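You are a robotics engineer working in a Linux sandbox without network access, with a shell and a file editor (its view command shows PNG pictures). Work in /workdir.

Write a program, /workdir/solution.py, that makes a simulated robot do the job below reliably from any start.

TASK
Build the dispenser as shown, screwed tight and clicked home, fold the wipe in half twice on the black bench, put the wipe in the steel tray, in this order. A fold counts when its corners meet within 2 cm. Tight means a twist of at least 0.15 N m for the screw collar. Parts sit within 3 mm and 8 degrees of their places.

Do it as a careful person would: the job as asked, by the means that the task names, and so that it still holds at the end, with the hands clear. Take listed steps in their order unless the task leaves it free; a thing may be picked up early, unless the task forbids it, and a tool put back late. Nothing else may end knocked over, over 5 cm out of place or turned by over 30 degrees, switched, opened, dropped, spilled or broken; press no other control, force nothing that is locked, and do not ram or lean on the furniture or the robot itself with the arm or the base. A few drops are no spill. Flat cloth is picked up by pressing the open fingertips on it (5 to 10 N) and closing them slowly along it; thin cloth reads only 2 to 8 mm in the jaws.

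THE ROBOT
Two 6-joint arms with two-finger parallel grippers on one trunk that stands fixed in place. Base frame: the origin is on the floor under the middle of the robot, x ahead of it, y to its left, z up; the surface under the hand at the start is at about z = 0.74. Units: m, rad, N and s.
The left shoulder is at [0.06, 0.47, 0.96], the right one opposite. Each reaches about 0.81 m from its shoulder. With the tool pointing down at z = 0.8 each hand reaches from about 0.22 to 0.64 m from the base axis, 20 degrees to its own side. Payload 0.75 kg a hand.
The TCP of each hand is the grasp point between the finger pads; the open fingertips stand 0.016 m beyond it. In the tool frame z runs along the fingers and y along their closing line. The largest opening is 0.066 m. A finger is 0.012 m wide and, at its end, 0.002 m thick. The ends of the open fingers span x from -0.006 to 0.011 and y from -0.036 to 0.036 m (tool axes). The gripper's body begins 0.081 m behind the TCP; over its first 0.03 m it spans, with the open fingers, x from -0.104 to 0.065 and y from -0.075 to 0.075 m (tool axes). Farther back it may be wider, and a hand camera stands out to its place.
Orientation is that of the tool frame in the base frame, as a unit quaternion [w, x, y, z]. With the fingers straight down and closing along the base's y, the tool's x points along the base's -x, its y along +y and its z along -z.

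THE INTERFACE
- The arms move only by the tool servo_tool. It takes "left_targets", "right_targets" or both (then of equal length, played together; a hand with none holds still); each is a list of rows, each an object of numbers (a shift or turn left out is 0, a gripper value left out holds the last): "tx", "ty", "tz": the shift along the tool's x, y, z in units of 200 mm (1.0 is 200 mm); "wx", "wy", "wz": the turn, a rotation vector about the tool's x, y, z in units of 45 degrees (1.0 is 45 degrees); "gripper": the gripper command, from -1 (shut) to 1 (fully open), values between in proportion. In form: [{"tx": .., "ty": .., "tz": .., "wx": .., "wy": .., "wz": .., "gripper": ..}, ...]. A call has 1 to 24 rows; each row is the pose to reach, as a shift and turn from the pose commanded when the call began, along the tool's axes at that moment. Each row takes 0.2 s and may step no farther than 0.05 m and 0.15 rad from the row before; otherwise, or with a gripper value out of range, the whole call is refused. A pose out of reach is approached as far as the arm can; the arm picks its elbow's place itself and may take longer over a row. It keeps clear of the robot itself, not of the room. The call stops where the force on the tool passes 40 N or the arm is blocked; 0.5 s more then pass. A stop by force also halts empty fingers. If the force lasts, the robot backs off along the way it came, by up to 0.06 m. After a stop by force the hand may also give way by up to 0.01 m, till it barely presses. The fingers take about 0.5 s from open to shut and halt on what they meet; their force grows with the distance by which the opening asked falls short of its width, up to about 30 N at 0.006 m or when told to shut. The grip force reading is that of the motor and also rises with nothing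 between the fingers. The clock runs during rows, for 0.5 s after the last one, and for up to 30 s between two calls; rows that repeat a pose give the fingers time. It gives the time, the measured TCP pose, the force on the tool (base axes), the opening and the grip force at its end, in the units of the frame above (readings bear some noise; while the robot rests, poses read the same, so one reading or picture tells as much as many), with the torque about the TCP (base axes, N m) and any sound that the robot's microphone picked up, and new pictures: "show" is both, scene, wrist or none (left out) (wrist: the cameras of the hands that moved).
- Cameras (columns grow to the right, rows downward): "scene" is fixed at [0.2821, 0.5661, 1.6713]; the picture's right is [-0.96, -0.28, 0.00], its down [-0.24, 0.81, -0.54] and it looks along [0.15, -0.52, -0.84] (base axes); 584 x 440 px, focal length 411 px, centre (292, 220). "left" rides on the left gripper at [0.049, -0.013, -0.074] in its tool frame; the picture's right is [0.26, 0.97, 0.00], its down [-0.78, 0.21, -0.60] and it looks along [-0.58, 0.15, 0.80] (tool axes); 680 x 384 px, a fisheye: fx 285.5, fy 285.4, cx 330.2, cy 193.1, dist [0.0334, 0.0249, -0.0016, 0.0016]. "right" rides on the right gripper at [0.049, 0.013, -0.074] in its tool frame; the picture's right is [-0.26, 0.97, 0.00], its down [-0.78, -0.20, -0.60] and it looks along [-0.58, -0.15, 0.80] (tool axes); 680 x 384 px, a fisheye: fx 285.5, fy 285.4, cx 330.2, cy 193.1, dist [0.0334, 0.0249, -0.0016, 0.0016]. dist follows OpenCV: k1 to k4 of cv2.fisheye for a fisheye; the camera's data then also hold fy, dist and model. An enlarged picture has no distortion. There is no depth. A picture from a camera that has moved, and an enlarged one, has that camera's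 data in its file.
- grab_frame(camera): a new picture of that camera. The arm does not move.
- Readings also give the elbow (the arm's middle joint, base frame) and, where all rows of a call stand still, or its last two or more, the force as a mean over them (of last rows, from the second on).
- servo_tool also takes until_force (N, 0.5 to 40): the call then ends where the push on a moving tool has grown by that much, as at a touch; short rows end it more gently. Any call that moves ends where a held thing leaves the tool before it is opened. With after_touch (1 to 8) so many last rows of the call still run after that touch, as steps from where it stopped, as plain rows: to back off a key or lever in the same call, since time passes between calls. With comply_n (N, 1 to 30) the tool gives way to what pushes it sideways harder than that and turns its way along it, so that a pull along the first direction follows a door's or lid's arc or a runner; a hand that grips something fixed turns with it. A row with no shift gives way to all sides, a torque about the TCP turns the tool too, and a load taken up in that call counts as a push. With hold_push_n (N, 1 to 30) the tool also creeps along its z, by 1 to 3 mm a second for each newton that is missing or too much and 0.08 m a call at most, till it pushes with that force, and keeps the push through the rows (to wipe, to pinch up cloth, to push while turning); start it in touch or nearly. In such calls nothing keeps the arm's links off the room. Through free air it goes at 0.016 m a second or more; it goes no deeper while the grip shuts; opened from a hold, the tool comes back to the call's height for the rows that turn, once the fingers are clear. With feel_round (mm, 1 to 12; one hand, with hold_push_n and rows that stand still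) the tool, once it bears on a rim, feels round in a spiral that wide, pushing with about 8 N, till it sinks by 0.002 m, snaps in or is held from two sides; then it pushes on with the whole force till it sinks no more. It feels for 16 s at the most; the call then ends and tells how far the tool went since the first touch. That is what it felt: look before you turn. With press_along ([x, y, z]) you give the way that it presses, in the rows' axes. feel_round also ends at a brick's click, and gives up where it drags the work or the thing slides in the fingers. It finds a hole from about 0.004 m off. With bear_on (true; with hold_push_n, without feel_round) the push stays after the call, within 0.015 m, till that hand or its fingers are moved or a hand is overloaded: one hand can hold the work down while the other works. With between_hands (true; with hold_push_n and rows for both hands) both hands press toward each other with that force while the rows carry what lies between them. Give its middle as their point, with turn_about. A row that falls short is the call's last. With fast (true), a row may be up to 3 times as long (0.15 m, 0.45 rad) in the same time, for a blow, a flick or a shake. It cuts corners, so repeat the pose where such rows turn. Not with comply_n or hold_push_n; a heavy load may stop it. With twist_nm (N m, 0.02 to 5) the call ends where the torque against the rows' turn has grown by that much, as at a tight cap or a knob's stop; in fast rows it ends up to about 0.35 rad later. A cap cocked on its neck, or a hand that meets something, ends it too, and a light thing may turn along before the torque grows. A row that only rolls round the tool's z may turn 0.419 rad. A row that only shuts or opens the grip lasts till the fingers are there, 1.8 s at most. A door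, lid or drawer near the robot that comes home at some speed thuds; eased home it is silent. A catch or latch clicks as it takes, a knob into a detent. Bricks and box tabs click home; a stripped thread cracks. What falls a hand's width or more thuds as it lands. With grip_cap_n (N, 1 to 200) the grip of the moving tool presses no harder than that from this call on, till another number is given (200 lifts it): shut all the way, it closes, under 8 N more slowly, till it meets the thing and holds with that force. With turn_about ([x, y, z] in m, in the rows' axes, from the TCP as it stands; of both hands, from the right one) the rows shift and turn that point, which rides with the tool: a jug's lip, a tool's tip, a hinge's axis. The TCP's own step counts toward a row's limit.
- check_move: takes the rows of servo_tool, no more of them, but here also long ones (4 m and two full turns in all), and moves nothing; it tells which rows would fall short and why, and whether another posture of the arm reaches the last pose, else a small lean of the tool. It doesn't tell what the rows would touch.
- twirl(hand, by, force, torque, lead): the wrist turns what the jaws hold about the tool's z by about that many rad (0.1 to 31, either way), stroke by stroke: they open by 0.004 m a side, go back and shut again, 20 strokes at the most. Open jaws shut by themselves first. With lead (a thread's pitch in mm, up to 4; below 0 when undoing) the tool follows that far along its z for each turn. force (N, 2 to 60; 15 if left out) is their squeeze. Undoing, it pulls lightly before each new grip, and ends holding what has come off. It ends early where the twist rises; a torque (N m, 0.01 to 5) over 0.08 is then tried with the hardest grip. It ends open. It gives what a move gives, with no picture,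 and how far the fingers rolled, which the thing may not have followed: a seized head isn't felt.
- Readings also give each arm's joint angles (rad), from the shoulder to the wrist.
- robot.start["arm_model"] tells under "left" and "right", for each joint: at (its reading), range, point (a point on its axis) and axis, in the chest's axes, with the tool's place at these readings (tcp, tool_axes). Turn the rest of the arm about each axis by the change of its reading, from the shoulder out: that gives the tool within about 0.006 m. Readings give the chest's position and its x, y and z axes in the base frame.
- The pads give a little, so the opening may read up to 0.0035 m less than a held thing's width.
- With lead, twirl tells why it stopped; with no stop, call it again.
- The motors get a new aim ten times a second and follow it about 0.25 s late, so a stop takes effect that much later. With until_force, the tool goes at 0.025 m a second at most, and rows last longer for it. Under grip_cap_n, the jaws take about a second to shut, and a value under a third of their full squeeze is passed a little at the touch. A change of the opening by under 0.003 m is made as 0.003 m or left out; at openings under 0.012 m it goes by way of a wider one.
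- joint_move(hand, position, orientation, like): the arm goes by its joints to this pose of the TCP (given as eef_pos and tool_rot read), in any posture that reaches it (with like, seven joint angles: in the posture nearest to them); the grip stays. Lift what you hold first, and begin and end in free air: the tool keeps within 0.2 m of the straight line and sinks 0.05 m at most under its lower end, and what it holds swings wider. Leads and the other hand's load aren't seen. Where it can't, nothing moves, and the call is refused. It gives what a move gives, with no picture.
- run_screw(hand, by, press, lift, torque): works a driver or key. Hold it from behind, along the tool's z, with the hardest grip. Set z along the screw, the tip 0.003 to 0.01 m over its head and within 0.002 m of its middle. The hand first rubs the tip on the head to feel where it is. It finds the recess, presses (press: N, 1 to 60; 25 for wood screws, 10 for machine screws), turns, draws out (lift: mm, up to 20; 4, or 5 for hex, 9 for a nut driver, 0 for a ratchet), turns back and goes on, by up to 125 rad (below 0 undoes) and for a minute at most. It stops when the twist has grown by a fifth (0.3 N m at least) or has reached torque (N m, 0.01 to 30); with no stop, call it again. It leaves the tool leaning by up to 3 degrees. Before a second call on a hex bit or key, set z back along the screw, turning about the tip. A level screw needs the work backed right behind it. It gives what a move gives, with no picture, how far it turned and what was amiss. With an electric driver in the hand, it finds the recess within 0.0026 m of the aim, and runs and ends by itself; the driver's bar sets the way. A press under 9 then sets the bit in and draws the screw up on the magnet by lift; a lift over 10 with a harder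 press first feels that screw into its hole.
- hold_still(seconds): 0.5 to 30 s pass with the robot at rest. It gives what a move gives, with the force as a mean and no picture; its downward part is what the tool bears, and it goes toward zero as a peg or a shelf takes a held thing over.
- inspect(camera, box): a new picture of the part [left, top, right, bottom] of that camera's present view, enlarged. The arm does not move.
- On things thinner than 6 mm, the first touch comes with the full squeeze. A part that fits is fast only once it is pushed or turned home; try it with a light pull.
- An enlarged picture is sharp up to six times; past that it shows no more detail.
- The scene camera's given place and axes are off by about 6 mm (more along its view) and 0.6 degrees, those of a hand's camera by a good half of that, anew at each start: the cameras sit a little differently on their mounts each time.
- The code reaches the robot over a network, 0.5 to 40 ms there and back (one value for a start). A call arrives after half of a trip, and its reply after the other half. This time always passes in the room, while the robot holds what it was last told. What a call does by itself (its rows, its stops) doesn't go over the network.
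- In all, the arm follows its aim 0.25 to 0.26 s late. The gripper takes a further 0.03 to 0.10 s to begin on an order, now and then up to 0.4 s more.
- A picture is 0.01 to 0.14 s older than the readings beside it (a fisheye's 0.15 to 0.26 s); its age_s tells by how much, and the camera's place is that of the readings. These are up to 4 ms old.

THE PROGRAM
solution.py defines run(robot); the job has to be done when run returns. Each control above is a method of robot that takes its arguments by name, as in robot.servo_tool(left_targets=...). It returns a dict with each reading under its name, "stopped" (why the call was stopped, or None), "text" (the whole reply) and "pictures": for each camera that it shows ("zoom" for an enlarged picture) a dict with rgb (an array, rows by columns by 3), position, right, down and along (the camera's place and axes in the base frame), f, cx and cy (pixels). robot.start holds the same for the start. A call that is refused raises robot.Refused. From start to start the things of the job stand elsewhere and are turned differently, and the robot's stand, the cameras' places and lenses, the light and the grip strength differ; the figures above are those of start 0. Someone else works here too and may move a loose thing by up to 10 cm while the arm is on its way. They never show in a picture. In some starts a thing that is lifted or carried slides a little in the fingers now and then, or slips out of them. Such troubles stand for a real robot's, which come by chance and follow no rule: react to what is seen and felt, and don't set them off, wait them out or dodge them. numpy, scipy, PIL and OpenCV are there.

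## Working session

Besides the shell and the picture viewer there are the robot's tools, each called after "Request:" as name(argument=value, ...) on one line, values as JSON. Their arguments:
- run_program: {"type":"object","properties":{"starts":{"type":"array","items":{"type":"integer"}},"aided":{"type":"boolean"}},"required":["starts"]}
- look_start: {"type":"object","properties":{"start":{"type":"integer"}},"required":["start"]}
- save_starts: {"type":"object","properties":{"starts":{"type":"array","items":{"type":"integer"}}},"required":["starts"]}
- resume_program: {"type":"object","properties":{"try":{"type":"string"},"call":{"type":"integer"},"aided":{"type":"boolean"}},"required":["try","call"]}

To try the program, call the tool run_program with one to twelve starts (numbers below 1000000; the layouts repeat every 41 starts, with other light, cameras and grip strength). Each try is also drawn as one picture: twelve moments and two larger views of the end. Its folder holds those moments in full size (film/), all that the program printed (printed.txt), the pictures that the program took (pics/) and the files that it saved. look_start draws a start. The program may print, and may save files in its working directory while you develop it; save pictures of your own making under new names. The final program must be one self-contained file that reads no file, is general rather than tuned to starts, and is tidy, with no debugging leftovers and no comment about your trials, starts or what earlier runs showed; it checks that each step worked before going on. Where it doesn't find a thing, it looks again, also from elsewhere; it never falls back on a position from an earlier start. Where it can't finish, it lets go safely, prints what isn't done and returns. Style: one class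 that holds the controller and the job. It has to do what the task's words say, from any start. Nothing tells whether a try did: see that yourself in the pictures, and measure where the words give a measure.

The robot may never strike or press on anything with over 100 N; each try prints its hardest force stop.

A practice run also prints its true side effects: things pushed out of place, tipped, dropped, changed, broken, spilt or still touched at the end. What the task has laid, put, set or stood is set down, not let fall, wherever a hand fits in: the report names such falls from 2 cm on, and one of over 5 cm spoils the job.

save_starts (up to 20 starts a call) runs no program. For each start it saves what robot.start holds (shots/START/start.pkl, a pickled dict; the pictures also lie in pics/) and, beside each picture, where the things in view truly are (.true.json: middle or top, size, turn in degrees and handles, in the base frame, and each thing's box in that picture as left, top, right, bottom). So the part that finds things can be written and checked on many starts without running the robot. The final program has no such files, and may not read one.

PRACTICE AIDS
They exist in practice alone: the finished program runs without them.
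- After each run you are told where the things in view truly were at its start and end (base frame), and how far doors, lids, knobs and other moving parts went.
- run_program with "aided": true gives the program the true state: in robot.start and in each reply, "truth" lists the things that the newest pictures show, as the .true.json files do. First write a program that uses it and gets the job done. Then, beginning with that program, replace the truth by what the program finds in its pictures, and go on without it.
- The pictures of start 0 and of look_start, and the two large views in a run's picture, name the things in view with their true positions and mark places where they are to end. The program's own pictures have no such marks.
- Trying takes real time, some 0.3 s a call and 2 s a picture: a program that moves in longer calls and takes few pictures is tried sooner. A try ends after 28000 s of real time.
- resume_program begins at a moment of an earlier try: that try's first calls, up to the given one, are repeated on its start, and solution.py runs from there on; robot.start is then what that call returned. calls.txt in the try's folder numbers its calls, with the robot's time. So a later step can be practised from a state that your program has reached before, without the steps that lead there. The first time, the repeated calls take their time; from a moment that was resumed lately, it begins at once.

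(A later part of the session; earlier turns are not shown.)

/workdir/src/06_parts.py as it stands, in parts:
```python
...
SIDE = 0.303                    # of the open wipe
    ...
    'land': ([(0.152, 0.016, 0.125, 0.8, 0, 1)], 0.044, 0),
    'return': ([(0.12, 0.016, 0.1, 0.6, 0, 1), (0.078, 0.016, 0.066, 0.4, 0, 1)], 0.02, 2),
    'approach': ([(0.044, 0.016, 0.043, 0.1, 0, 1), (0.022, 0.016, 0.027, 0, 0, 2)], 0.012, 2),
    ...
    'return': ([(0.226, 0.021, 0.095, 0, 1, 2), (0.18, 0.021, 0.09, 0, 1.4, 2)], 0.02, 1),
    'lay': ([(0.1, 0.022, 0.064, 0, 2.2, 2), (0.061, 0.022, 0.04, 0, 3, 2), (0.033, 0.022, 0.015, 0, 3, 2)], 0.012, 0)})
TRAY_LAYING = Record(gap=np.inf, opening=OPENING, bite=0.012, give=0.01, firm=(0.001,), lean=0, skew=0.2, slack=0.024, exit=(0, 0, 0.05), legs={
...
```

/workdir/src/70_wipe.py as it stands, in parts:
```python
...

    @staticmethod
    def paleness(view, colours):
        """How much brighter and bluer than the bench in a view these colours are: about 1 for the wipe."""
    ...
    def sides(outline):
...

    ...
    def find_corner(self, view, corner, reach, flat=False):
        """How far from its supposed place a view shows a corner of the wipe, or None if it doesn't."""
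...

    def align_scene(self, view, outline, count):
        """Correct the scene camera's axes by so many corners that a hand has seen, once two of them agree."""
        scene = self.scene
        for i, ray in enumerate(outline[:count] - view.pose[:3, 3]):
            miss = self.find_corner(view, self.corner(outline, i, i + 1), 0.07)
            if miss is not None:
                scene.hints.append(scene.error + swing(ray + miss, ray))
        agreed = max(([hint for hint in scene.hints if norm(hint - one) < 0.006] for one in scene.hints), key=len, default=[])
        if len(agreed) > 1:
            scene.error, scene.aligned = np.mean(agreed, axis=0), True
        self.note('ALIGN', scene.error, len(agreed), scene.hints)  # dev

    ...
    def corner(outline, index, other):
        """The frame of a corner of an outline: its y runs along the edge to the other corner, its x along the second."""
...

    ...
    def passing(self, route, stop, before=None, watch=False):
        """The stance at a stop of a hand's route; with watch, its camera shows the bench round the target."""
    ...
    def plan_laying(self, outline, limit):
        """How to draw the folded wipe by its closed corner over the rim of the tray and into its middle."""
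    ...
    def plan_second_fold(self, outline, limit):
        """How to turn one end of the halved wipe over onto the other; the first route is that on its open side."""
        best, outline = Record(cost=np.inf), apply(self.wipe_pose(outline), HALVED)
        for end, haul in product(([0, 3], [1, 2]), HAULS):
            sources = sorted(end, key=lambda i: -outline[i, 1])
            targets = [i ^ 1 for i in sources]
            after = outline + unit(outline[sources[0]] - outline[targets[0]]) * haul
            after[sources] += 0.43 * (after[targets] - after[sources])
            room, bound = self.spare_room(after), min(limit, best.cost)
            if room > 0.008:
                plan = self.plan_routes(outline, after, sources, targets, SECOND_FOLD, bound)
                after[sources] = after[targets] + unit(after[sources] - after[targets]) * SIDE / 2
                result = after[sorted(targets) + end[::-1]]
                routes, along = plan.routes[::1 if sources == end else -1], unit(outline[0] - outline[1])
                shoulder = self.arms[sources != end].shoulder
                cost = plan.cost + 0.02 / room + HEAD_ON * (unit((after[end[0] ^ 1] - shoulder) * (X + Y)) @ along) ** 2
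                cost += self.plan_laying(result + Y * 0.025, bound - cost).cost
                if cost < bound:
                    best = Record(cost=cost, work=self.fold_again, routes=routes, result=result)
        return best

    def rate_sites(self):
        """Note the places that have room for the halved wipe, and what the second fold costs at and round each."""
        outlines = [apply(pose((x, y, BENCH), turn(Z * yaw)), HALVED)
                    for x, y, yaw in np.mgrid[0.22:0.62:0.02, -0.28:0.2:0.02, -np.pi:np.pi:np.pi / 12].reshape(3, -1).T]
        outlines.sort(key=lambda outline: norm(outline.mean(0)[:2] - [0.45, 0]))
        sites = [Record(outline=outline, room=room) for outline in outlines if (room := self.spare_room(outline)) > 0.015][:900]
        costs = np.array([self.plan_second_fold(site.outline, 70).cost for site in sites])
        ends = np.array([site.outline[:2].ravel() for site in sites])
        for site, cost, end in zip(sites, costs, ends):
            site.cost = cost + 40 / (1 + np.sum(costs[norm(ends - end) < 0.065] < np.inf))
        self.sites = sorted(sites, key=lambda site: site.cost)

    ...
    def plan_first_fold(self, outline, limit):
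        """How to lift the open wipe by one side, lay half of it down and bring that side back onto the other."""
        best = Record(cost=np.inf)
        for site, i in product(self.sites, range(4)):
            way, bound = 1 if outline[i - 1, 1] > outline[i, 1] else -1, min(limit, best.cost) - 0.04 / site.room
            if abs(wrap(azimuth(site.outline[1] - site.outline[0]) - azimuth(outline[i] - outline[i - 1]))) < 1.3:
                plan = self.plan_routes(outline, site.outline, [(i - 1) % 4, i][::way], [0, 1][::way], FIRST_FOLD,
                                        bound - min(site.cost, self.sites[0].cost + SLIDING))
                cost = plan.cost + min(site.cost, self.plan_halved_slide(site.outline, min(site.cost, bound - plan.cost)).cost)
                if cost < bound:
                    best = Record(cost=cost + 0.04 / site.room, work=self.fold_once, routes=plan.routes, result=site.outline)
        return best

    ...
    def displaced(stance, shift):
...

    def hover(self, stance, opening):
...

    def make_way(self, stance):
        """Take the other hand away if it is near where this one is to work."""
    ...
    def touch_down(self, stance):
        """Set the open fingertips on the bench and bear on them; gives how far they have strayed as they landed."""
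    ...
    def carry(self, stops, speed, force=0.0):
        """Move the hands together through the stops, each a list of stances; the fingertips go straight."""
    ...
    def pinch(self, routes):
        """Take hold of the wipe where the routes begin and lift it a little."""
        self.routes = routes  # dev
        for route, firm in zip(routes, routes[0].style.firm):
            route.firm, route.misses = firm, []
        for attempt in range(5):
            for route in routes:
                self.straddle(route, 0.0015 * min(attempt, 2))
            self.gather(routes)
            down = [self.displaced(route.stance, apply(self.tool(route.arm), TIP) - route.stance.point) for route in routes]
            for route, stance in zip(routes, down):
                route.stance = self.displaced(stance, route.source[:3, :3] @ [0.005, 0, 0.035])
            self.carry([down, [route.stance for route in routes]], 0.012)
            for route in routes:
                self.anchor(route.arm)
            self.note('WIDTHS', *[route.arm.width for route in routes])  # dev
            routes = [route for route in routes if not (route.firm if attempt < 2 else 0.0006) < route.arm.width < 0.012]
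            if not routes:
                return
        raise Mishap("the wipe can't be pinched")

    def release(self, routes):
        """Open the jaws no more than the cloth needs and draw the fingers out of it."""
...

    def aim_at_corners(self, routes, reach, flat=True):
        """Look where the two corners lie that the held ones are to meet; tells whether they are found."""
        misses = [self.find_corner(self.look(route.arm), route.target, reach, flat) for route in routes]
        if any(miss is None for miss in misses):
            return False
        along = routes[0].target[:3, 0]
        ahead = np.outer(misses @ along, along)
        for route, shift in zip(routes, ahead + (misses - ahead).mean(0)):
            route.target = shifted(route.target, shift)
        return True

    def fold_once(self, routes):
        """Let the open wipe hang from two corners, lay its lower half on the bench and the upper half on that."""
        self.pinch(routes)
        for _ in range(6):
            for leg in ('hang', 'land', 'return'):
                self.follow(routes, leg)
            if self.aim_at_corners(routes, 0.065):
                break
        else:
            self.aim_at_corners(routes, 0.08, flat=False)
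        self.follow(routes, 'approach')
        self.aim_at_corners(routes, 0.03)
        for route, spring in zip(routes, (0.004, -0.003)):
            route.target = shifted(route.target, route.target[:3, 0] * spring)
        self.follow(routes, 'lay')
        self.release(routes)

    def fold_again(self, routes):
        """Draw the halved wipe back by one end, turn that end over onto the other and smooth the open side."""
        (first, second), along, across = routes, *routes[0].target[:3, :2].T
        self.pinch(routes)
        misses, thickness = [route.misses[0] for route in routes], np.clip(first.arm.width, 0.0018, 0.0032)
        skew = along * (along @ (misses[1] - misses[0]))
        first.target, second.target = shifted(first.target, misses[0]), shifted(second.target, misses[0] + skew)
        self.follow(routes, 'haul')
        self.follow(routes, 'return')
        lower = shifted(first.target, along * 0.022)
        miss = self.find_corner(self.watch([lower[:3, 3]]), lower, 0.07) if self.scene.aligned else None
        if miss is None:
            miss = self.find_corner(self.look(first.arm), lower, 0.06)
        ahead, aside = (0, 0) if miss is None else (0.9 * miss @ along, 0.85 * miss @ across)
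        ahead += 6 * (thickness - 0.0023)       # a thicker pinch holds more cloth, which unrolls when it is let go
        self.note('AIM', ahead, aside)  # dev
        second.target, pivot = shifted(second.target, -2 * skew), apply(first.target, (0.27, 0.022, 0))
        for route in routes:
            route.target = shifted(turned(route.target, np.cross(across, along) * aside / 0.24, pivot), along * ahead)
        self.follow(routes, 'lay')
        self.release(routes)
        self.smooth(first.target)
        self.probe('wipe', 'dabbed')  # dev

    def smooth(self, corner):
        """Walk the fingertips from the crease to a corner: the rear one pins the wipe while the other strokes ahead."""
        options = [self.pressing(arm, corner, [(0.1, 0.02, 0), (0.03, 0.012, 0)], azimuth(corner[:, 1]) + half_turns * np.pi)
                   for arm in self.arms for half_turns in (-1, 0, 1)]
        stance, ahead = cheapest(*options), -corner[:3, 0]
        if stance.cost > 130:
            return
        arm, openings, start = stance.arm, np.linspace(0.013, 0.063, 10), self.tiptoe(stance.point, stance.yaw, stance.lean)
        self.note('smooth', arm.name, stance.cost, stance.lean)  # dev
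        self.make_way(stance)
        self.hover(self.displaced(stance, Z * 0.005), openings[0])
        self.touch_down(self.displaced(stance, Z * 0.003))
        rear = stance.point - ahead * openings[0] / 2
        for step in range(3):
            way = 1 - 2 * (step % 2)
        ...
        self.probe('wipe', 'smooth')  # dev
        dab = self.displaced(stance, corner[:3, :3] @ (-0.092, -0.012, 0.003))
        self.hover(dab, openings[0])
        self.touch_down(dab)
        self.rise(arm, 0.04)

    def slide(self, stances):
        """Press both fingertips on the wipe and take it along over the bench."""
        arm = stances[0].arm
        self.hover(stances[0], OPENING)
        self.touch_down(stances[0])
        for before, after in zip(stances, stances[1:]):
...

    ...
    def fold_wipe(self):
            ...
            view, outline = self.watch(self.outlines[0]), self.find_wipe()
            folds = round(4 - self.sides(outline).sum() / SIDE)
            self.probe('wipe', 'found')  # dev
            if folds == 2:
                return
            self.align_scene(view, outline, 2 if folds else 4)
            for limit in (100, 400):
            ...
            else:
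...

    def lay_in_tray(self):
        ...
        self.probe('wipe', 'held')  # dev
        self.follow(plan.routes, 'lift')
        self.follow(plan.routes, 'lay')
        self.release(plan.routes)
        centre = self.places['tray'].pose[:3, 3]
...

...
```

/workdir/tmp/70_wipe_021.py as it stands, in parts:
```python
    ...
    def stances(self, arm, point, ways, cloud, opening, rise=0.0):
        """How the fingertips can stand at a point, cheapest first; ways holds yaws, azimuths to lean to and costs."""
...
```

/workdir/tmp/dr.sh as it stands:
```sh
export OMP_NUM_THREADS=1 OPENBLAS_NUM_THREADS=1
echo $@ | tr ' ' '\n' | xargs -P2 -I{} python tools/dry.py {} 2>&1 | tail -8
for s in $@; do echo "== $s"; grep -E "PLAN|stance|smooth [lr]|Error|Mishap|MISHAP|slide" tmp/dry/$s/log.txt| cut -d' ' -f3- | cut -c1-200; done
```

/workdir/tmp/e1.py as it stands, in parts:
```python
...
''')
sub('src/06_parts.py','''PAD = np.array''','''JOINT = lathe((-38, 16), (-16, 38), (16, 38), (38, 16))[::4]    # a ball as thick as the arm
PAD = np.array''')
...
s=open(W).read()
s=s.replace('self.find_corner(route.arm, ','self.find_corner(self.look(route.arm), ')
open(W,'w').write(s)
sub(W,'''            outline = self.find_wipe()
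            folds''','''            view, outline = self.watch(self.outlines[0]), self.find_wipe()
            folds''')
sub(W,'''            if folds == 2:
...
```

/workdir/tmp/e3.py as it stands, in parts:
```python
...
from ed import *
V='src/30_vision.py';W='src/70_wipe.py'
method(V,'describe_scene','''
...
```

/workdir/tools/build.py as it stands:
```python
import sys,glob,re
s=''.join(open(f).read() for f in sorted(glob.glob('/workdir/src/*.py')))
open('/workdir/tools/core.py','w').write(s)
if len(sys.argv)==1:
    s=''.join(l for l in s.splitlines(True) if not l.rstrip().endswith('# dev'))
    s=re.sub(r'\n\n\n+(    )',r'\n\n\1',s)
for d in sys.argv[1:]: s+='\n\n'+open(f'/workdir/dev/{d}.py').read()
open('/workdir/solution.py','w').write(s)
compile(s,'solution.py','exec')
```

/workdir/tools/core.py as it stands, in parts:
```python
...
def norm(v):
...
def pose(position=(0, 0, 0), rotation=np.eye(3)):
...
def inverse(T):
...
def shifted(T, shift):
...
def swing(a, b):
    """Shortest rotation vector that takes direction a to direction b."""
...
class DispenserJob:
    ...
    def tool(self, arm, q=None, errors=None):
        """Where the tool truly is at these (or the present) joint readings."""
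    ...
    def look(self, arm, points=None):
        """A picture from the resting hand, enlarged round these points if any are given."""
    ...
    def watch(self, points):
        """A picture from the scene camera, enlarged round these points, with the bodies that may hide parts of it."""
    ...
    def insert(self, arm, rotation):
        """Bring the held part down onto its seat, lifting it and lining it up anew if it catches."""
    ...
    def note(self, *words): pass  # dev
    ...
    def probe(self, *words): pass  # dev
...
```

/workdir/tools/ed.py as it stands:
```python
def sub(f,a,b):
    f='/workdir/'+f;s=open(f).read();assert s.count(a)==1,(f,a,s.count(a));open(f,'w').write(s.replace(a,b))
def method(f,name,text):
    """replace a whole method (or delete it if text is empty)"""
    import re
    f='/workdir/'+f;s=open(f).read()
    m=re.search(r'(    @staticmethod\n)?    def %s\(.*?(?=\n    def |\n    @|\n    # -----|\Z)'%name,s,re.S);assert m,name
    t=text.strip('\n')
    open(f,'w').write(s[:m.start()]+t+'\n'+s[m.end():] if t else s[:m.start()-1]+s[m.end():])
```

```bash
cd /workdir && cp src/70_wipe.py tmp/70_040.py && cp src/06_parts.py tmp/06_040.py && cat > tmp/e.py <<'EOF'
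import sys;sys.path.insert(0,'tools')
from ed import *
W='src/70_wipe.py';P='src/06_parts.py'
method(W,'align_scene','''
    def align_scene(self, view):
        """Correct the scene camera's axes by the free corners of the wipe that a hand has seen, once two agree."""
        scene, outline = self.scene, self.outlines[-1]
        for i, point in enumerate(outline[:2 if self.folds(outline) else 4]):
            free = min(norm(self.tool(arm)[:3, 3] - point) for arm in self.arms) > 0.1
            miss = self.find_corner(view, self.corner(outline, i, i + 1), 0.07) if free else None
            if miss is not None:
                scene.hints.append(scene.error + swing(point + miss - view.pose[:3, 3], point - view.pose[:3, 3]))
        agreed = max(([hint for hint in scene.hints if norm(hint - one) < 0.006] for one in scene.hints), key=len, default=[])
        if len(agreed) > 1:
            scene.error, scene.aligned = np.mean(agreed, axis=0), True
        self.note('ALIGN', scene.error, len(agreed), scene.hints)  # dev
''')
sub(W,'''    @staticmethod
    def apex(points, outward):''','''    def folds(self, outline):
        return round(4 - self.sides(outline).sum() / SIDE)

    @staticmethod
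    def apex(points, outward):''')
sub(W,"folds = round(4 - self.sides(outline).sum() / SIDE)\n","folds = self.folds(outline)\n")
sub(W,"self.align_scene(view, outline, 2 if folds else 4)","self.align_scene(view)")
method(W,'aim_at_corners','''
    def aim_at_corners(self, routes, reach, flat=True):
        """Look where the two corners lie that the held ones are to meet; tells whether both are found."""
        seen = [self.find_corner(self.look(route.arm), route.target, reach, flat) for route in routes]
        seen = [miss for miss in seen if miss is not None]
        misses, along = np.resize(seen, (2, 3)), routes[0].target[:3, 0]
        ahead = np.outer(misses @ along, along)
        for route, shift in zip(routes, ahead + (misses - ahead).mean(0)):
            route.target = shifted(route.target, shift)
        return len(seen) == 2

    def land(self, routes, targets):
        """Let the wipe hang and lay its lower half out from the targets; tells whether its corners lie flat."""
        for route, target in zip(routes, targets):
            route.target = target
        self.follow(routes, 'hang', 'land', 'return')
        found = self.aim_at_corners(routes, 0.065)
        if max((inverse(target) @ route.target)[0, 3] for route, target in zip(routes, targets)) < 0.012:
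            return found
        self.follow(routes, 'back', 'return')
        return self.aim_at_corners(routes, 0.065)
''')
method(W,'fold_once','''
    def fold_once(self, routes):
        """Let the open wipe hang from two corners, lay its lower half on the bench and the upper half on that."""
        self.pinch(routes)
        self.align_scene(self.watch(self.outlines[-1]))
        targets = [route.target for route in routes]
        if not any(self.land(routes, targets) for _ in range(6)):
            self.aim_at_corners(routes, 0.08, flat=False)
        self.follow(routes, 'approach')
        self.aim_at_corners(routes, 0.03)
        for route, spring in zip(routes, (0.004, -0.003)):
            route.target = shifted(route.target, route.target[:3, 0] * spring)
        self.follow(routes, 'lay')
        self.release(routes)
''')
method(W,'follow','''
    def follow(self, routes, *legs):
        """Move the hands through these legs of their routes."""
        for leg in legs:
            ways, ((*stops, last), speed, watchers) = [], routes[0].style.legs[leg]
            for index, route in enumerate(routes):
                way = [route.stance]
                for stop in stops:
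                    way.append(self.passing(route, stop, way[-1]))
                route.stance = self.passing(route, last, way[-1], index < watchers)
                ways.append(way + [route.stance])
            self.note('stances', leg, *[[(round(s.cost), 'bend', *map(round, s.rest), 'yaw', round(np.degrees(s.yaw)), *(np.linalg.solve(r.target[:3, :3], s.lean)[:2] * 100).round().astype(int).tolist()) for s in way[1:]] for r, way in zip(routes, ways)])  # dev
            self.carry(list(zip(*ways)), speed)
            self.probe('wipe', leg)  # dev
''')
sub(W,'''        self.follow(routes, 'haul')
        self.follow(routes, 'return')
''','''        self.follow(routes, 'haul', 'return')
''')
sub(W,'''        self.follow(plan.routes, 'lift')
        self.follow(plan.routes, 'lay')
''','''        self.follow(plan.routes, 'lift', 'lay')
''')
sub(W,'''        self.pinch(routes)
        misses, thickness''','''        self.pinch(routes)
        self.align_scene(self.watch(self.outlines[-1]))
        misses, thickness''')
sub(W,"0.85 * miss @ across","miss @ across")
sub(W,'''        dab = self.displaced(stance, corner[:3, :3] @ (-0.092, -0.012, 0.003))
        self.hover(dab, openings[0])
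        self.touch_down(dab)
''','''        dab = self.displaced(stance, corner[:3, :3] @ (-0.09, -0.01, 0.003))
        self.hover(dab, openings[0])
        miss = self.find_corner(self.look(arm), corner, 0.04)
        self.touch_down(dab if miss is None else self.displaced(dab, miss))
''')
sub(W,'''        self.routes = routes  # dev
''','''        self.routes = routes  # dev
        self.make_way(routes[0].pinch)
''')
sub(W,'''        arm = stances[0].arm
        self.hover''','''        arm = stances[0].arm
        self.make_way(stances[0])
        self.hover''')
sub(W,"cost += self.plan_laying(result + Y * 0.025, bound - cost).cost","cost += 3 * self.plan_laying(result + Y * 0.025, (bound - cost) / 3).cost")
sub(W,"self.plan_second_fold(site.outline, 70)","self.plan_second_fold(site.outline, 80)")
sub(P,"""    'return': ([(0.12, 0.016,""","""    'back': ([(0.152, 0.016, 0.125, 0.8, 0, 1)], 0.02, 0),
    'return': ([(0.12, 0.016,""")
sub(P,"(0.1, 0.022, 0.064, 0, 2.2, 2), (0.061, 0.022, 0.04, 0, 3, 2), (0.033, 0.022, 0.015","(0.1, 0.023, 0.064, 0, 2.2, 2), (0.061, 0.025, 0.04, 0, 3, 2), (0.033, 0.025, 0.015")
EOF
python tmp/e.py; grep -n "ends\[" src/70_wipe.py; cat tmp/06_039.py | grep "'lay'"; for r in runs/03[89]_start* runs/040_start*; do n=$(grep -c "!!" $r/log.txt); echo -n "$r:$n "; done; echo; grep "!!" runs/040_start*/log.txt | cut -c1-170 | head -30
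```

```text
241:            for stop in (ends[-1], *ends[:-1][:2]):
runs/038_start10:0 runs/038_start12:0 runs/038_start14:3 runs/038_start15:0 runs/038_start18:0 runs/038_start2:0 runs/038_start4:0 runs/038_start47:0 runs/038_start5:2 runs/038_start7:1 runs/038_start8:3 runs/038_start9:0 runs/039_start83:3 runs/039_start84:5 runs/039_start86:7 runs/039_start88:3 runs/039_start90:4 runs/039_start91:6 runs/039_start93:4 runs/039_start94:4 runs/039_start95:3 runs/039_start96:6 runs/039_start97:5 runs/039_start99:3 runs/040_start41:2 runs/040_start44:1 runs/040_start46:0 runs/040_start51:2 runs/040_start57:0 runs/040_start60:1 runs/040_start7:3 runs/040_start83:6 runs/040_start91:0 runs/040_start94:1 runs/040_start96:0 runs/040_start99:0 
runs/040_start41/log.txt:106 198s   !! servo_tool stopped in row 8 (left hand): the held thing left the tool; the commanded pose is now the measured one
runs/040_start41/log.txt:107 201s   !! servo_tool stopped in row 4 (right hand): the held thing left the tool; the commanded pose is now the measured one
runs/040_start44/log.txt:143 259s   !! servo_tool stopped in row 11 (left hand): the force on the tool passed its limit at 40 N (the readings are from after the stop); th
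runs/040_start51/log.txt:103 193s   !! servo_tool stopped in row 6 (left hand): the held thing left the tool; the commanded pose is now the measured one
runs/040_start51/log.txt:104 195s   !! servo_tool stopped in row 3 (left hand): the held thing left the tool; the commanded pose is now the measured one
runs/040_start60/log.txt:102 193s   !! servo_tool stopped in row 13 (left hand): the force on the tool passed its limit at 40 N (the readings are from after the stop); th
runs/040_start7/log.txt:98 186s   !! servo_tool the left wrist leant on something, up to 7 N
runs/040_start7/log.txt:100 187s   !! hold_still the left wrist leant on something, up to 4 N
runs/040_start7/log.txt:101 189s   !! servo_tool the left wrist leant on something, up to 5 N
runs/040_start83/log.txt:132 249s   !! servo_tool stopped in row 13 (right hand): the held thing left the tool; the commanded pose is now the measured one
runs/040_start83/log.txt:149 271s   !! servo_tool stopped in row 8 (right hand): the force on the tool passed its limit at 40 N (the readings are from after the stop); th
runs/040_start83/log.txt:150 272s   !! servo_tool stopped in row 3 (right hand): the held thing left the tool; the commanded pose is now the measured one
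runs/040_start83/log.txt:151 274s   !! servo_tool stopped in row 3 (right hand): the held thing left the tool; the commanded pose is now the measured one
runs/040_start83/log.txt:153 277s   !! servo_tool stopped in row 4 (right hand): the held thing left the tool; the commanded pose is now the measured one
runs/040_start83/log.txt:164 292s   !! servo_tool stopped in row 9 (right hand): the held thing left the tool; the commanded pose is now the measured one
runs/040_start94/log.txt:164 328s   !! servo_tool stopped in row 8 (right hand): the held thing left the tool; the commanded pose is now the measured onecat: tmp/06_039.py: No such file or directory
```

```bash
cd /workdir && python tools/build.py cache util cloth_util spy2 cloth19 && time bash tmp/dr.sh 13 14 2>&1 | grep -vE "^stance" | head -40
```

```text
Trying again: the wipe is not in the tray.
Not done: put the wipe in the tray, because the wipe is not in the tray.
Done: look over the bench.
Done: build the dispenser.
Done: fold the wipe twice.
Trying again: the wipe is not in the tray.
Trying again: the wipe is not in the tray.
Not done: put the wipe in the tray, because the wipe is not in the tray.
== 13
PLAN 1 71.5 l2.5 r0.7 ((484 69 0) (405 -223 0) (545 -261 0) (624 32 0))
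PLAN 9 67.3 r0.6 r0.7 r0.8 r1.0 ((656 79 0) (393 -73 0) (466 -198 0) (728 -47 0))
slide right [ -8.   -5.3 -87.  -36.6  10.1  20.9] [ 0.2 -0.3 -0.4]
slide right [ -10.6   -6.  -107.   -39.4   21.4   19. ] [ 0.2 -0.3 -0.4]
slide right [ -11.2   -6.9 -128.   -37.1   28.1    5.2] [ 0.2 -0.3 -0.4]
PLAN 2 28.5 l8.6 r9.5 ((539 11 0) (611 -114 0) (480 -190 0) (407 -65 0))
smooth left 1.5314 [ 0.275 -0.476 -0.   ]
PLAN 3 2.6 r0.6 
MISHAP the wipe is not in the tray
PLAN 3 2.6 r0.6 
MISHAP the wipe is not in the tray
PLAN 3 2.6 r0.6 
MISHAP the wipe is not in the tray
== 14
PLAN 1 46.4 l3.8 r1.0 ((587 161 0) (372 -53 0) (475 -156 0) (689 58 0))
PLAN 2 34.8 l12.8 r12.6 ((491 65 0) (594 -37 0) (487 -144 0) (384 -42 0))
PLAN 3 2.6 r0.7 
MISHAP the wipe is not in the tray
PLAN 3 2.6 r0.7 
MISHAP the wipe is not in the tray
PLAN 3 2.6 r0.7 
MISHAP the wipe is not in the tray
real	1m28.173s
user	2m43.767s
sys	0m1.344s
```

Request:
run_program(starts=[13,14,94,60,41,7,8,9,16,47,1,3], aided=true)

```text
start 13: the program ran to its end; ended at 556 s after 328 calls; force stops 0; side effects: none; picture: runs/041_start13/film.png
truly, at the start (base frame, m): dispenser bottle middle [0.567, 0.309, 0.783], turned 61.0 degrees; dispenser pump middle [0.657, 0.096, 0.752], turned 50.0 degrees; travel lock sleeve middle [0.425, 0.389, 0.752], turned 105.0 degrees; screw collar middle [0.656, 0.394, 0.747], turned 179.0 degrees; pump dish middle [0.446, 0.088, 0.75], turned -73.0 degrees; dust cover middle [0.434, 0.177, 0.747], turned -101.0 degrees; wipe middle [0.525, -0.128, 0.74], its own corners [[0.361, 0.021, 0.741], [0.376, -0.281, 0.741], [0.68, -0.271, 0.741], [0.664, 0.031, 0.741]], 100% lying open; black bench top [0.702, -0.1, 0.74], turned -90.0 degrees; tray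 top [0.56, -0.435, 0.744], turned -90.0 degrees; brass thumb nut middle [0.515, 0.915, 0.748], turned -90.0 degrees; plug-in silencer middle [0.65, 0.812, 0.766], turned -90.0 degrees; suction cup middle [0.65, 0.856, 0.768], turned -90.0 degrees; suction cup middle [0.65, 0.902, 0.768], turned -90.0 degrees
truly, at the end (base frame, m): dispenser bottle middle [0.567, 0.309, 0.783], turned 61.0 degrees; dispenser pump middle [0.657, 0.096, 0.752], turned 50.0 degrees; screw collar middle [0.656, 0.394, 0.747], turned 179.0 degrees; pump dish middle [0.445, 0.085, 0.75], turned -68.0 degrees; dust cover middle [0.434, 0.177, 0.747], turned -101.0 degrees; wipe middle [0.547, -0.443, 0.75], its own corners [[0.605, -0.37, 0.762], [0.588, -0.358, 0.754], [0.593, -0.357, 0.756], [0.601, -0.357, 0.745]], 25% lying open; black bench top [0.702, -0.1, 0.74], turned -90.0 degrees; tray top [0.56, -0.435, 0.744], turned -90.0 degrees; steel tray middle [0.56, -0.435, 0.751], turned -90.0 degrees; pump stand middle [0.685, 0.29, 0.779], turned -90.0 degrees
Done: look over the bench.
Done: build the dispenser.
Done: fold the wipe twice.
Done: put the wipe in the tray.

start 14: the program ran to its end; ended at 548 s after 303 calls; force stops 0; side effects: none; picture: runs/041_start14/film.png
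truly, at the start (base frame, m): dispenser bottle middle [0.306, 0.151, 0.783], turned 109.0 degrees; dispenser pump middle [0.588, 0.098, 0.752], turned -45.0 degrees; travel lock sleeve middle [0.456, 0.375, 0.752], turned 160.0 degrees; screw collar middle [0.578, 0.156, 0.747], turned 71.0 degrees; pump dish middle [0.403, 0.11, 0.75], turned -37.0 degrees; dust cover middle [0.628, 0.421, 0.747], turned -109.0 degrees; wipe middle [0.51, -0.129, 0.74], its own corners [[0.363, 0.037, 0.741], [0.345, -0.265, 0.741], [0.648, -0.289, 0.741], [0.666, 0.013, 0.741]], 100% lying open; black bench top [0.602, -0.1, 0.74], turned -90.0 degrees; tray top [0.46, -0.435, 0.744], turned -90.0 degrees; steel tray middle [0.46, -0.435, 0.751], turned -90.0 degrees
truly, at the end (base frame, m): dispenser bottle middle [0.306, 0.151, 0.783], turned 109.0 degrees; dispenser pump middle [0.606, 0.084, 0.752], turned -163.0 degrees; travel lock sleeve middle [0.456, 0.375, 0.752], turned 160.0 degrees; screw collar middle [0.578, 0.169, 0.747], turned 67.0 degrees; pump dish middle [0.403, 0.11, 0.75], turned -37.0 degrees; dust cover middle [0.628, 0.421, 0.747], turned -109.0 degrees; wipe middle [0.468, -0.452, 0.749], its own corners [[0.546, -0.391, 0.747], [0.535, -0.38, 0.754], [0.536, -0.378, 0.756], [0.537, -0.373, 0.745]], 28% lying open; black bench top [0.602, -0.1, 0.74], turned -90.0 degrees; tray top [0.46, -0.435, 0.744], turned -90.0 degrees; steel tray middle [0.46, -0.435, 0.751], turned -90.0 degrees; pump stand middle [0.585, 0.29, 0.779], turned -90.0 degrees
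Done: look over the bench.
Done: build the dispenser.
Done: fold the wipe twice.
Done: put the wipe in the tray.

start 94: the program ran to its end; ended at 294 s after 156 calls; force stops 0; side effects: none; picture: runs/041_start94/film.png
truly, at the start (base frame, m): dispenser bottle middle [0.494, 0.25, 0.783], turned -178.0 degrees; dispenser pump middle [0.303, 0.32, 0.752], turned 6.0 degrees; travel lock sleeve middle [0.71, 0.487, 0.752], turned -83.0 degrees; screw collar middle [0.389, 0.546, 0.747], turned -62.0 degrees; pump dish middle [0.483, 0.534, 0.75], turned -106.0 degrees; dust cover middle [0.358, 0.46, 0.747], turned 134.0 degrees; wipe middle [0.375, 0.014, 0.74], its own corners [[0.203, 0.154, 0.741], [0.235, -0.147, 0.741], [0.537, -0.12, 0.741], [0.505, 0.18, 0.741]], 100% lying open; black bench top [0.552, 0.05, 0.74], turned -90.0 degrees; tray top [0.41, -0.285, 0.744], turned -90.0 degrees; pump stand middle [0.535, 0.44, 0.779], turned -90.0 degrees; steel tray middle [0.41, -0.285, 0.751], turned -90.0 degrees
truly, at the end (base frame, m): dispenser bottle middle [0.494, 0.25, 0.783], turned -178.0 degrees; dispenser pump middle [0.303, 0.32, 0.752], turned 6.0 degrees; travel lock sleeve middle [0.71, 0.487, 0.752], turned -83.0 degrees; screw collar middle [0.389, 0.546, 0.747], turned -62.0 degrees; pump dish middle [0.483, 0.534, 0.75], turned -106.0 degrees; dust cover middle [0.358, 0.46, 0.747], turned 134.0 degrees; wipe middle [0.479, -0.014, 0.743], its own corners [[0.547, 0.133, 0.743], [0.336, -0.067, 0.742], [0.321, -0.059, 0.741], [0.546, 0.141, 0.741]], 53% lying open; tray top [0.41, -0.285, 0.744], turned -90.0 degrees; pump stand middle [0.535, 0.44, 0.779], turned -90.0 degrees; steel tray middle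 [0.41, -0.285, 0.751], turned -90.0 degrees
Done: look over the bench.
Done: build the dispenser.
Not done: fold the wipe twice, put the wipe in the tray, because the wipe doesn't lie flat and square.

start 60: the program ran to its end; ended at 382 s after 214 calls; force stops 0; side effects: none; picture: runs/041_start60/film.png
truly, at the start (base frame, m): dispenser bottle middle [0.361, 0.34, 0.783], turned -123.0 degrees; dispenser pump middle [0.552, 0.399, 0.752], turned -162.0 degrees; travel lock sleeve middle [0.66, 0.157, 0.752], turned 83.0 degrees; screw collar middle [0.471, 0.376, 0.747], turned -37.0 degrees; pump dish middle [0.46, 0.258, 0.75], turned -101.0 degrees; dust cover middle [0.647, 0.241, 0.747], turned 76.0 degrees; wipe middle [0.525, -0.056, 0.74], its own corners [[0.366, 0.099, 0.741], [0.371, -0.203, 0.741], [0.674, -0.205, 0.741], [0.67, 0.098, 0.741]], 100% lying open; black bench top [0.652, 0.0, 0.74], turned -90.0 degrees; tray top [0.51, -0.335, 0.744], turned -90.0 degrees; steel tray middle [0.51, -0.335, 0.751], turned -90.0 degrees; pump stand middle [0.635, 0.39, 0.779], turned -90.0 degrees
truly, at the end (base frame, m): dispenser bottle middle [0.37, 0.262, 0.783], turned -124.0 degrees; dispenser pump middle [0.552, 0.399, 0.752], turned -162.0 degrees; travel lock sleeve middle [0.66, 0.157, 0.752], turned 83.0 degrees; screw collar middle [0.471, 0.376, 0.747], turned -37.0 degrees; pump dish middle [0.46, 0.258, 0.75], turned -101.0 degrees; wipe middle [0.517, -0.345, 0.749], its own corners [[0.461, -0.26, 0.748], [0.484, -0.263, 0.762], [0.468, -0.266, 0.756], [0.462, -0.253, 0.747]], 27% lying open; tray top [0.51, -0.335, 0.744], turned -90.0 degrees; steel tray middle [0.51, -0.335, 0.751], turned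 -90.0 degrees; pump stand middle [0.635, 0.39, 0.779], turned -90.0 degrees
Done: look over the bench.
Done: build the dispenser.
Done: fold the wipe twice.
Done: put the wipe in the tray.

start 41: the program ran to its end; ended at 429 s after 238 calls; force stops 0; side effects: none; picture: runs/041_start41/film.png
truly, at the start (base frame, m): dispenser bottle middle [0.59, 0.209, 0.783], turned -68.0 degrees; dispenser pump middle [0.66, 0.358, 0.752], turned 157.0 degrees; travel lock sleeve middle [0.44, 0.381, 0.752], turned -84.0 degrees; screw collar middle [0.506, 0.38, 0.747], turned -166.0 degrees; pump dish middle [0.322, 0.244, 0.75], turned 137.0 degrees; dust cover middle [0.355, 0.378, 0.747], turned -147.0 degrees; wipe middle [0.456, -0.036, 0.74], its own corners [[0.306, 0.127, 0.741], [0.294, -0.175, 0.741], [0.597, -0.193, 0.741], [0.609, 0.11, 0.741]], 100% lying open; black bench top [0.602, 0.0, 0.74], turned -90.0 degrees; tray top [0.46, -0.335, 0.744], turned -90.0 degrees; steel tray middle [0.46, -0.335, 0.751], turned -90.0 degrees; pump stand middle [0.585, 0.39, 0.779], turned -90.0 degrees
truly, at the end (base frame, m): dispenser bottle middle [0.59, 0.209, 0.783], turned -68.0 degrees; dispenser pump middle [0.66, 0.358, 0.752], turned 157.0 degrees; travel lock sleeve middle [0.44, 0.381, 0.752], turned -84.0 degrees; screw collar middle [0.506, 0.38, 0.747], turned -166.0 degrees; pump dish middle [0.322, 0.244, 0.75], turned 137.0 degrees; dust cover middle [0.355, 0.378, 0.747], turned -147.0 degrees; wipe middle [0.458, -0.344, 0.749], its own corners [[0.518, -0.269, 0.745], [0.514, -0.256, 0.75], [0.509, -0.252, 0.75], [0.513, -0.267, 0.745]], 27% lying open; black bench top [0.602, 0.0, 0.74], turned -90.0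 degrees; tray top [0.46, -0.335, 0.744], turned -90.0 degrees; steel tray middle [0.46, -0.335, 0.751], turned -90.0 degrees; pump stand middle [0.585, 0.39, 0.779], turned -90.0 degrees
Done: look over the bench.
Done: build the dispenser.
Done: fold the wipe twice.
Done: put the wipe in the tray.

start 7: the program ran to its end; ended at 392 s after 219 calls; force stops 0; side effects: none; picture: runs/041_start7/film.png
truly, at the start (base frame, m): dispenser bottle middle [0.395, 0.34, 0.783], turned 103.0 degrees; dispenser pump middle [0.371, 0.183, 0.752], turned -102.0 degrees; travel lock sleeve middle [0.324, 0.355, 0.752], turned -128.0 degrees; screw collar middle [0.312, 0.417, 0.747], turned -87.0 degrees; pump dish middle [0.549, 0.177, 0.75], turned -178.0 degrees; dust cover middle [0.549, 0.258, 0.747], turned 163.0 degrees; wipe middle [0.426, -0.006, 0.74], its own corners [[0.261, 0.143, 0.741], [0.277, -0.159, 0.741], [0.581, -0.149, 0.741], [0.565, 0.153, 0.741]], 100% lying open; black bench top [0.602, 0.0, 0.74], turned -90.0 degrees; tray top [0.46, -0.335, 0.744], turned -90.0 degrees; pump stand middle [0.585, 0.39, 0.779], turned -90.0 degrees; steel tray middle [0.46, -0.335, 0.751], turned -90.0 degrees
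truly, at the end (base frame, m): dispenser bottle middle [0.395, 0.34, 0.783], turned 103.0 degrees; dispenser pump middle [0.371, 0.183, 0.752], turned -102.0 degrees; travel lock sleeve middle [0.324, 0.355, 0.752], turned -128.0 degrees; screw collar middle [0.312, 0.417, 0.747], turned -87.0 degrees; pump dish middle [0.549, 0.177, 0.75], turned -178.0 degrees; dust cover middle [0.549, 0.258, 0.747], turned 163.0 degrees; wipe middle [0.443, -0.338, 0.749], its own corners [[0.493, -0.251, 0.749], [0.48, -0.247, 0.753], [0.478, -0.247, 0.755], [0.484, -0.241, 0.746]], 27% lying open; black bench top [0.602, 0.0, 0.74], turned -90.0 degrees; tray top [0.46, -0.335, 0.744], turned -90.0 degrees; steel tray middle [0.46, -0.335, 0.751], turned -90.0 degrees; pump stand middle [0.585, 0.39, 0.779], turned -90.0 degrees
Done: look over the bench.
Done: build the dispenser.
Done: fold the wipe twice.
Done: put the wipe in the tray.

start 8: the program ran to its end; ended at 512 s after 278 calls; force stops 1, the hardest at 40 N; side effects: none; picture: runs/041_start8/film.png
truly, at the start (base frame, m): dispenser bottle middle [0.318, 0.523, 0.783], turned 151.0 degrees; dispenser pump middle [0.603, 0.219, 0.752], turned 102.0 degrees; travel lock sleeve middle [0.605, 0.166, 0.752], turned 161.0 degrees; screw collar middle [0.308, 0.219, 0.747], turned 142.0 degrees; pump dish middle [0.623, 0.351, 0.75], turned -85.0 degrees; dust cover middle [0.41, 0.448, 0.747], turned 9.0 degrees; wipe middle [0.386, 0.023, 0.74], its own corners [[0.211, 0.16, 0.741], [0.248, -0.14, 0.741], [0.551, -0.109, 0.741], [0.513, 0.192, 0.741]], 100% lying open; black bench top [0.552, 0.05, 0.74], turned -90.0 degrees; tray top [0.41, -0.285, 0.744], turned -90.0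 degrees; steel tray middle [0.41, -0.285, 0.751], turned -90.0 degrees; pump stand middle [0.535, 0.44, 0.779], turned -90.0 degrees
truly, at the end (base frame, m): dispenser bottle middle [0.318, 0.523, 0.783], turned 151.0 degrees; dispenser pump middle [0.603, 0.219, 0.752], turned 102.0 degrees; travel lock sleeve middle [0.605, 0.166, 0.752], turned 161.0 degrees; screw collar middle [0.308, 0.219, 0.747], turned 142.0 degrees; pump dish middle [0.623, 0.351, 0.75], turned -85.0 degrees; dust cover middle [0.41, 0.448, 0.747], turned 9.0 degrees; wipe middle [0.404, -0.293, 0.749], its own corners [[0.464, -0.203, 0.75], [0.458, -0.204, 0.753], [0.453, -0.219, 0.749], [0.464, -0.219, 0.745]], 27% lying open; black bench top [0.552, 0.05, 0.74], turned -90.0 degrees; tray top [0.41, -0.285, 0.744], turned -90.0 degrees; pump stand middle [0.535, 0.44, 0.779], turned -90.0 degrees; steel tray middle [0.41, -0.285, 0.751], turned -90.0 degrees
Done: look over the bench.
Done: build the dispenser.
Done: fold the wipe twice.
Done: put the wipe in the tray.

start 9: the program ran to its end; ended at 402 s after 221 calls; force stops 0; side effects: none; picture: runs/041_start9/film.png
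truly, at the start (base frame, m): dispenser bottle middle [0.397, 0.437, 0.783], turned 77.0 degrees; dispenser pump middle [0.647, 0.467, 0.752], turned 177.0 degrees; travel lock sleeve middle [0.374, 0.291, 0.752], turned 113.0 degrees; screw collar middle [0.312, 0.255, 0.747], turned -141.0 degrees; pump dish middle [0.508, 0.481, 0.75], turned 61.0 degrees; dust cover middle [0.586, 0.316, 0.747], turned 7.0 degrees; wipe middle [0.446, 0.039, 0.74], its own corners [[0.303, 0.209, 0.741], [0.277, -0.092, 0.741], [0.579, -0.124, 0.741], [0.606, 0.177, 0.741]], 100% lying open; black bench top [0.602, 0.05, 0.74], turned -90.0 degrees; tray top [0.46, -0.285, 0.744], turned -90.0 degrees; pump stand middle [0.585, 0.44, 0.779], turned -90.0 degrees; steel tray middle [0.46, -0.285, 0.751], turned -90.0 degrees
truly, at the end (base frame, m): dispenser bottle middle [0.397, 0.437, 0.783], turned 77.0 degrees; dispenser pump middle [0.647, 0.467, 0.752], turned 177.0 degrees; travel lock sleeve middle [0.374, 0.291, 0.752], turned 113.0 degrees; screw collar middle [0.312, 0.255, 0.747], turned -141.0 degrees; pump dish middle [0.508, 0.481, 0.75], turned 61.0 degrees; wipe middle [0.46, -0.294, 0.749], its own corners [[0.523, -0.212, 0.748], [0.519, -0.22, 0.753], [0.516, -0.22, 0.753], [0.522, -0.206, 0.745]], 26% lying open; black bench top [0.602, 0.05, 0.74], turned -90.0 degrees; tray top [0.46, -0.285, 0.744], turned -90.0 degrees; pump stand middle [0.585, 0.44, 0.779], turned -90.0 degrees; steel tray middle [0.46, -0.285, 0.751], turned -90.0 degrees
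Done: look over the bench.
Done: build the dispenser.
Done: fold the wipe twice.
Done: put the wipe in the tray.

start 16: the program ran to its end; ended at 422 s after 243 calls; force stops 0; side effects: none; picture: runs/041_start16/film.png
truly, at the start (base frame, m): dispenser bottle middle [0.69, 0.467, 0.783], turned 1.0 degrees; dispenser pump middle [0.349, 0.534, 0.752], turned 19.0 degrees; travel lock sleeve middle [0.596, 0.204, 0.752], turned -46.0 degrees; screw collar middle [0.377, 0.346, 0.747], turned 109.0 degrees; pump dish middle [0.306, 0.214, 0.75], turned -11.0 degrees; dust cover middle [0.674, 0.102, 0.747], turned 24.0 degrees; wipe middle [0.485, -0.025, 0.74], its own corners [[0.328, 0.132, 0.741], [0.329, -0.171, 0.741], [0.633, -0.175, 0.741], [0.631, 0.127, 0.741]], 100% lying open; black bench top [0.602, 0.0, 0.74], turned -90.0 degrees; tray top [0.46, -0.335, 0.744], turned -90.0 degrees; pump stand middle [0.585, 0.39, 0.779], turned -90.0 degrees; steel tray middle [0.46, -0.335, 0.751], turned -90.0 degrees
truly, at the end (base frame, m): dispenser bottle middle [0.69, 0.467, 0.783], turned 1.0 degrees; dispenser pump middle [0.349, 0.534, 0.752], turned 19.0 degrees; travel lock sleeve middle [0.596, 0.204, 0.752], turned -46.0 degrees; screw collar middle [0.377, 0.346, 0.747], turned 109.0 degrees; pump dish middle [0.306, 0.214, 0.75], turned -11.0 degrees; dust cover middle [0.674, 0.102, 0.747], turned 24.0 degrees; wipe middle [0.457, -0.354, 0.751], its own corners [[0.503, -0.277, 0.747], [0.528, -0.272, 0.746], [0.533, -0.273, 0.754], [0.506, -0.279, 0.745]], 26% lying open; steel tray middle [0.46, -0.335, 0.751], turned -90.0 degrees; pump stand middle [0.585, 0.39, 0.779], turned -90.0 degrees
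Done: look over the bench.
Done: build the dispenser.
Done: fold the wipe twice.
Done: put the wipe in the tray.

start 47: the program ran to its end; ended at 569 s after 331 calls; force stops 0; side effects: none; picture: runs/041_start47/film.png
truly, at the start (base frame, m): dispenser bottle middle [0.418, 0.241, 0.783], turned 115.0 degrees; dispenser pump middle [0.494, 0.151, 0.753], turned -109.0 degrees; travel lock sleeve middle [0.506, 0.009, 0.752], turned 94.0 degrees; screw collar middle [0.525, 0.301, 0.747], turned -146.0 degrees; pump dish middle [0.373, 0.335, 0.75], turned -58.0 degrees; dust cover middle [0.564, 0.165, 0.747], turned -92.0 degrees; wipe middle [0.559, -0.193, 0.74], its own corners [[0.406, -0.032, 0.741], [0.399, -0.335, 0.741], [0.702, -0.348, 0.741], [0.71, -0.045, 0.741]], 100% lying open; black bench top [0.652, -0.15, 0.74], turned -90.0 degrees; tray top [0.51, -0.485, 0.744], turned -90.0 degrees; pump stand middle [0.635, 0.24, 0.779], turned -90.0 degrees
truly, at the end (base frame, m): dispenser bottle middle [0.418, 0.241, 0.783], turned 115.0 degrees; dispenser pump middle [0.494, 0.151, 0.753], turned -109.0 degrees; travel lock sleeve middle [0.506, 0.009, 0.752], turned 94.0 degrees; screw collar middle [0.525, 0.301, 0.747], turned -146.0 degrees; pump dish middle [0.373, 0.335, 0.75], turned -58.0 degrees; dust cover middle [0.564, 0.165, 0.747], turned -92.0 degrees; wipe middle [0.503, -0.493, 0.749], its own corners [[0.569, -0.418, 0.746], [0.555, -0.413, 0.752], [0.555, -0.41, 0.754], [0.562, -0.406, 0.745]], 27% lying open; black bench top [0.652, -0.15, 0.74], turned -90.0 degrees; tray top [0.51, -0.485, 0.744], turned -90.0 degrees; steel tray middle [0.51, -0.485, 0.751], turned -90.0 degrees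; pump stand middle [0.635, 0.24, 0.779], turned -90.0 degrees; plug-in silencer middle [0.6, 0.762, 0.766], turned -90.0 degrees
Done: look over the bench.
Done: build the dispenser.
Done: fold the wipe twice.
Done: put the wipe in the tray.

start 1: the program ran to its end; ended at 472 s after 267 calls; force stops 1, the hardest at 40 N; side effects: none; picture: runs/041_start1/film.png
truly, at the start (base frame, m): dispenser bottle middle [0.46, 0.356, 0.783], turned -137.0 degrees; dispenser pump middle [0.506, 0.121, 0.752], turned 75.0 degrees; travel lock sleeve middle [0.376, 0.367, 0.752], turned -98.0 degrees; screw collar middle [0.593, 0.171, 0.747], turned 10.0 degrees; pump dish middle [0.441, 0.437, 0.75], turned 75.0 degrees; dust cover middle [0.323, 0.267, 0.747], turned -163.0 degrees; wipe middle [0.436, -0.044, 0.74], its own corners [[0.286, 0.12, 0.741], [0.273, -0.183, 0.741], [0.577, -0.201, 0.741], [0.589, 0.101, 0.741]], 100% lying open; black bench top [0.602, 0.0, 0.74], turned -90.0 degrees; tray top [0.46, -0.335, 0.744], turned -90.0 degrees; pump stand middle [0.585, 0.39, 0.779], turned -90.0 degrees; steel tray middle [0.46, -0.335, 0.751], turned -90.0 degrees; dispenser leaflet middle [0.77, 0.227, 0.873], turned -81.0 degrees
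truly, at the end (base frame, m): dispenser bottle middle [0.46, 0.356, 0.783], turned -137.0 degrees; dispenser pump middle [0.506, 0.121, 0.752], turned 75.0 degrees; travel lock sleeve middle [0.376, 0.367, 0.752], turned -98.0 degrees; screw collar middle [0.593, 0.171, 0.747], turned 10.0 degrees; pump dish middle [0.441, 0.437, 0.75], turned 75.0 degrees; dust cover middle [0.323, 0.267, 0.747], turned -163.0 degrees; wipe middle [0.45, -0.342, 0.749], its own corners [[0.504, -0.256, 0.748], [0.501, -0.258, 0.752], [0.496, -0.254, 0.75], [0.504, -0.25, 0.745]], 26% lying open; black bench top [0.602, 0.0, 0.74], turned -90.0 degrees; tray top [0.46, -0.335, 0.744], turned -90.0 degrees; steel tray middle [0.46, -0.335, 0.751], turned -90.0 degrees; pump stand middle [0.585, 0.39, 0.779], turned -90.0 degrees
Done: look over the bench.
Done: build the dispenser.
Done: fold the wipe twice.
Done: put the wipe in the tray.

start 3: the program ran to its end; ended at 405 s after 234 calls; force stops 0; side effects: none; picture: runs/041_start3/film.png
truly, at the start (base frame, m): dispenser bottle middle [0.486, 0.415, 0.783], turned -89.0 degrees; dispenser pump middle [0.337, 0.498, 0.752], turned -64.0 degrees; travel lock sleeve middle [0.341, 0.177, 0.752], turned 51.0 degrees; screw collar middle [0.372, 0.236, 0.747], turned 82.0 degrees; pump dish middle [0.353, 0.363, 0.75], turned -86.0 degrees; dust cover middle [0.573, 0.193, 0.747], turned -78.0 degrees; wipe middle [0.487, -0.019, 0.74], its own corners [[0.327, 0.135, 0.741], [0.334, -0.167, 0.741], [0.637, -0.167, 0.741], [0.631, 0.136, 0.741]], 100% lying open; black bench top [0.602, 0.0, 0.74], turned -90.0 degrees; tray top [0.46, -0.335, 0.744], turned -90.0 degrees; steel tray middle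 [0.46, -0.335, 0.751], turned -90.0 degrees; pump stand middle [0.585, 0.39, 0.779], turned -90.0 degrees
truly, at the end (base frame, m): dispenser bottle middle [0.486, 0.415, 0.783], turned -89.0 degrees; dispenser pump middle [0.337, 0.498, 0.752], turned -64.0 degrees; travel lock sleeve middle [0.341, 0.177, 0.752], turned 51.0 degrees; screw collar middle [0.372, 0.236, 0.747], turned 82.0 degrees; pump dish middle [0.353, 0.363, 0.75], turned -86.0 degrees; dust cover middle [0.573, 0.193, 0.747], turned -78.0 degrees; wipe middle [0.45, -0.344, 0.75], its own corners [[0.505, -0.259, 0.747], [0.506, -0.264, 0.752], [0.505, -0.26, 0.754], [0.5, -0.259, 0.745]], 25% lying open; steel tray middle [0.46, -0.335, 0.751], turned -90.0 degrees; pump stand middle [0.585, 0.39, 0.779], turned -90.0 degrees
Done: look over the bench.
Done: build the dispenser.
Done: fold the wipe twice.
Done: put the wipe in the tray.
```

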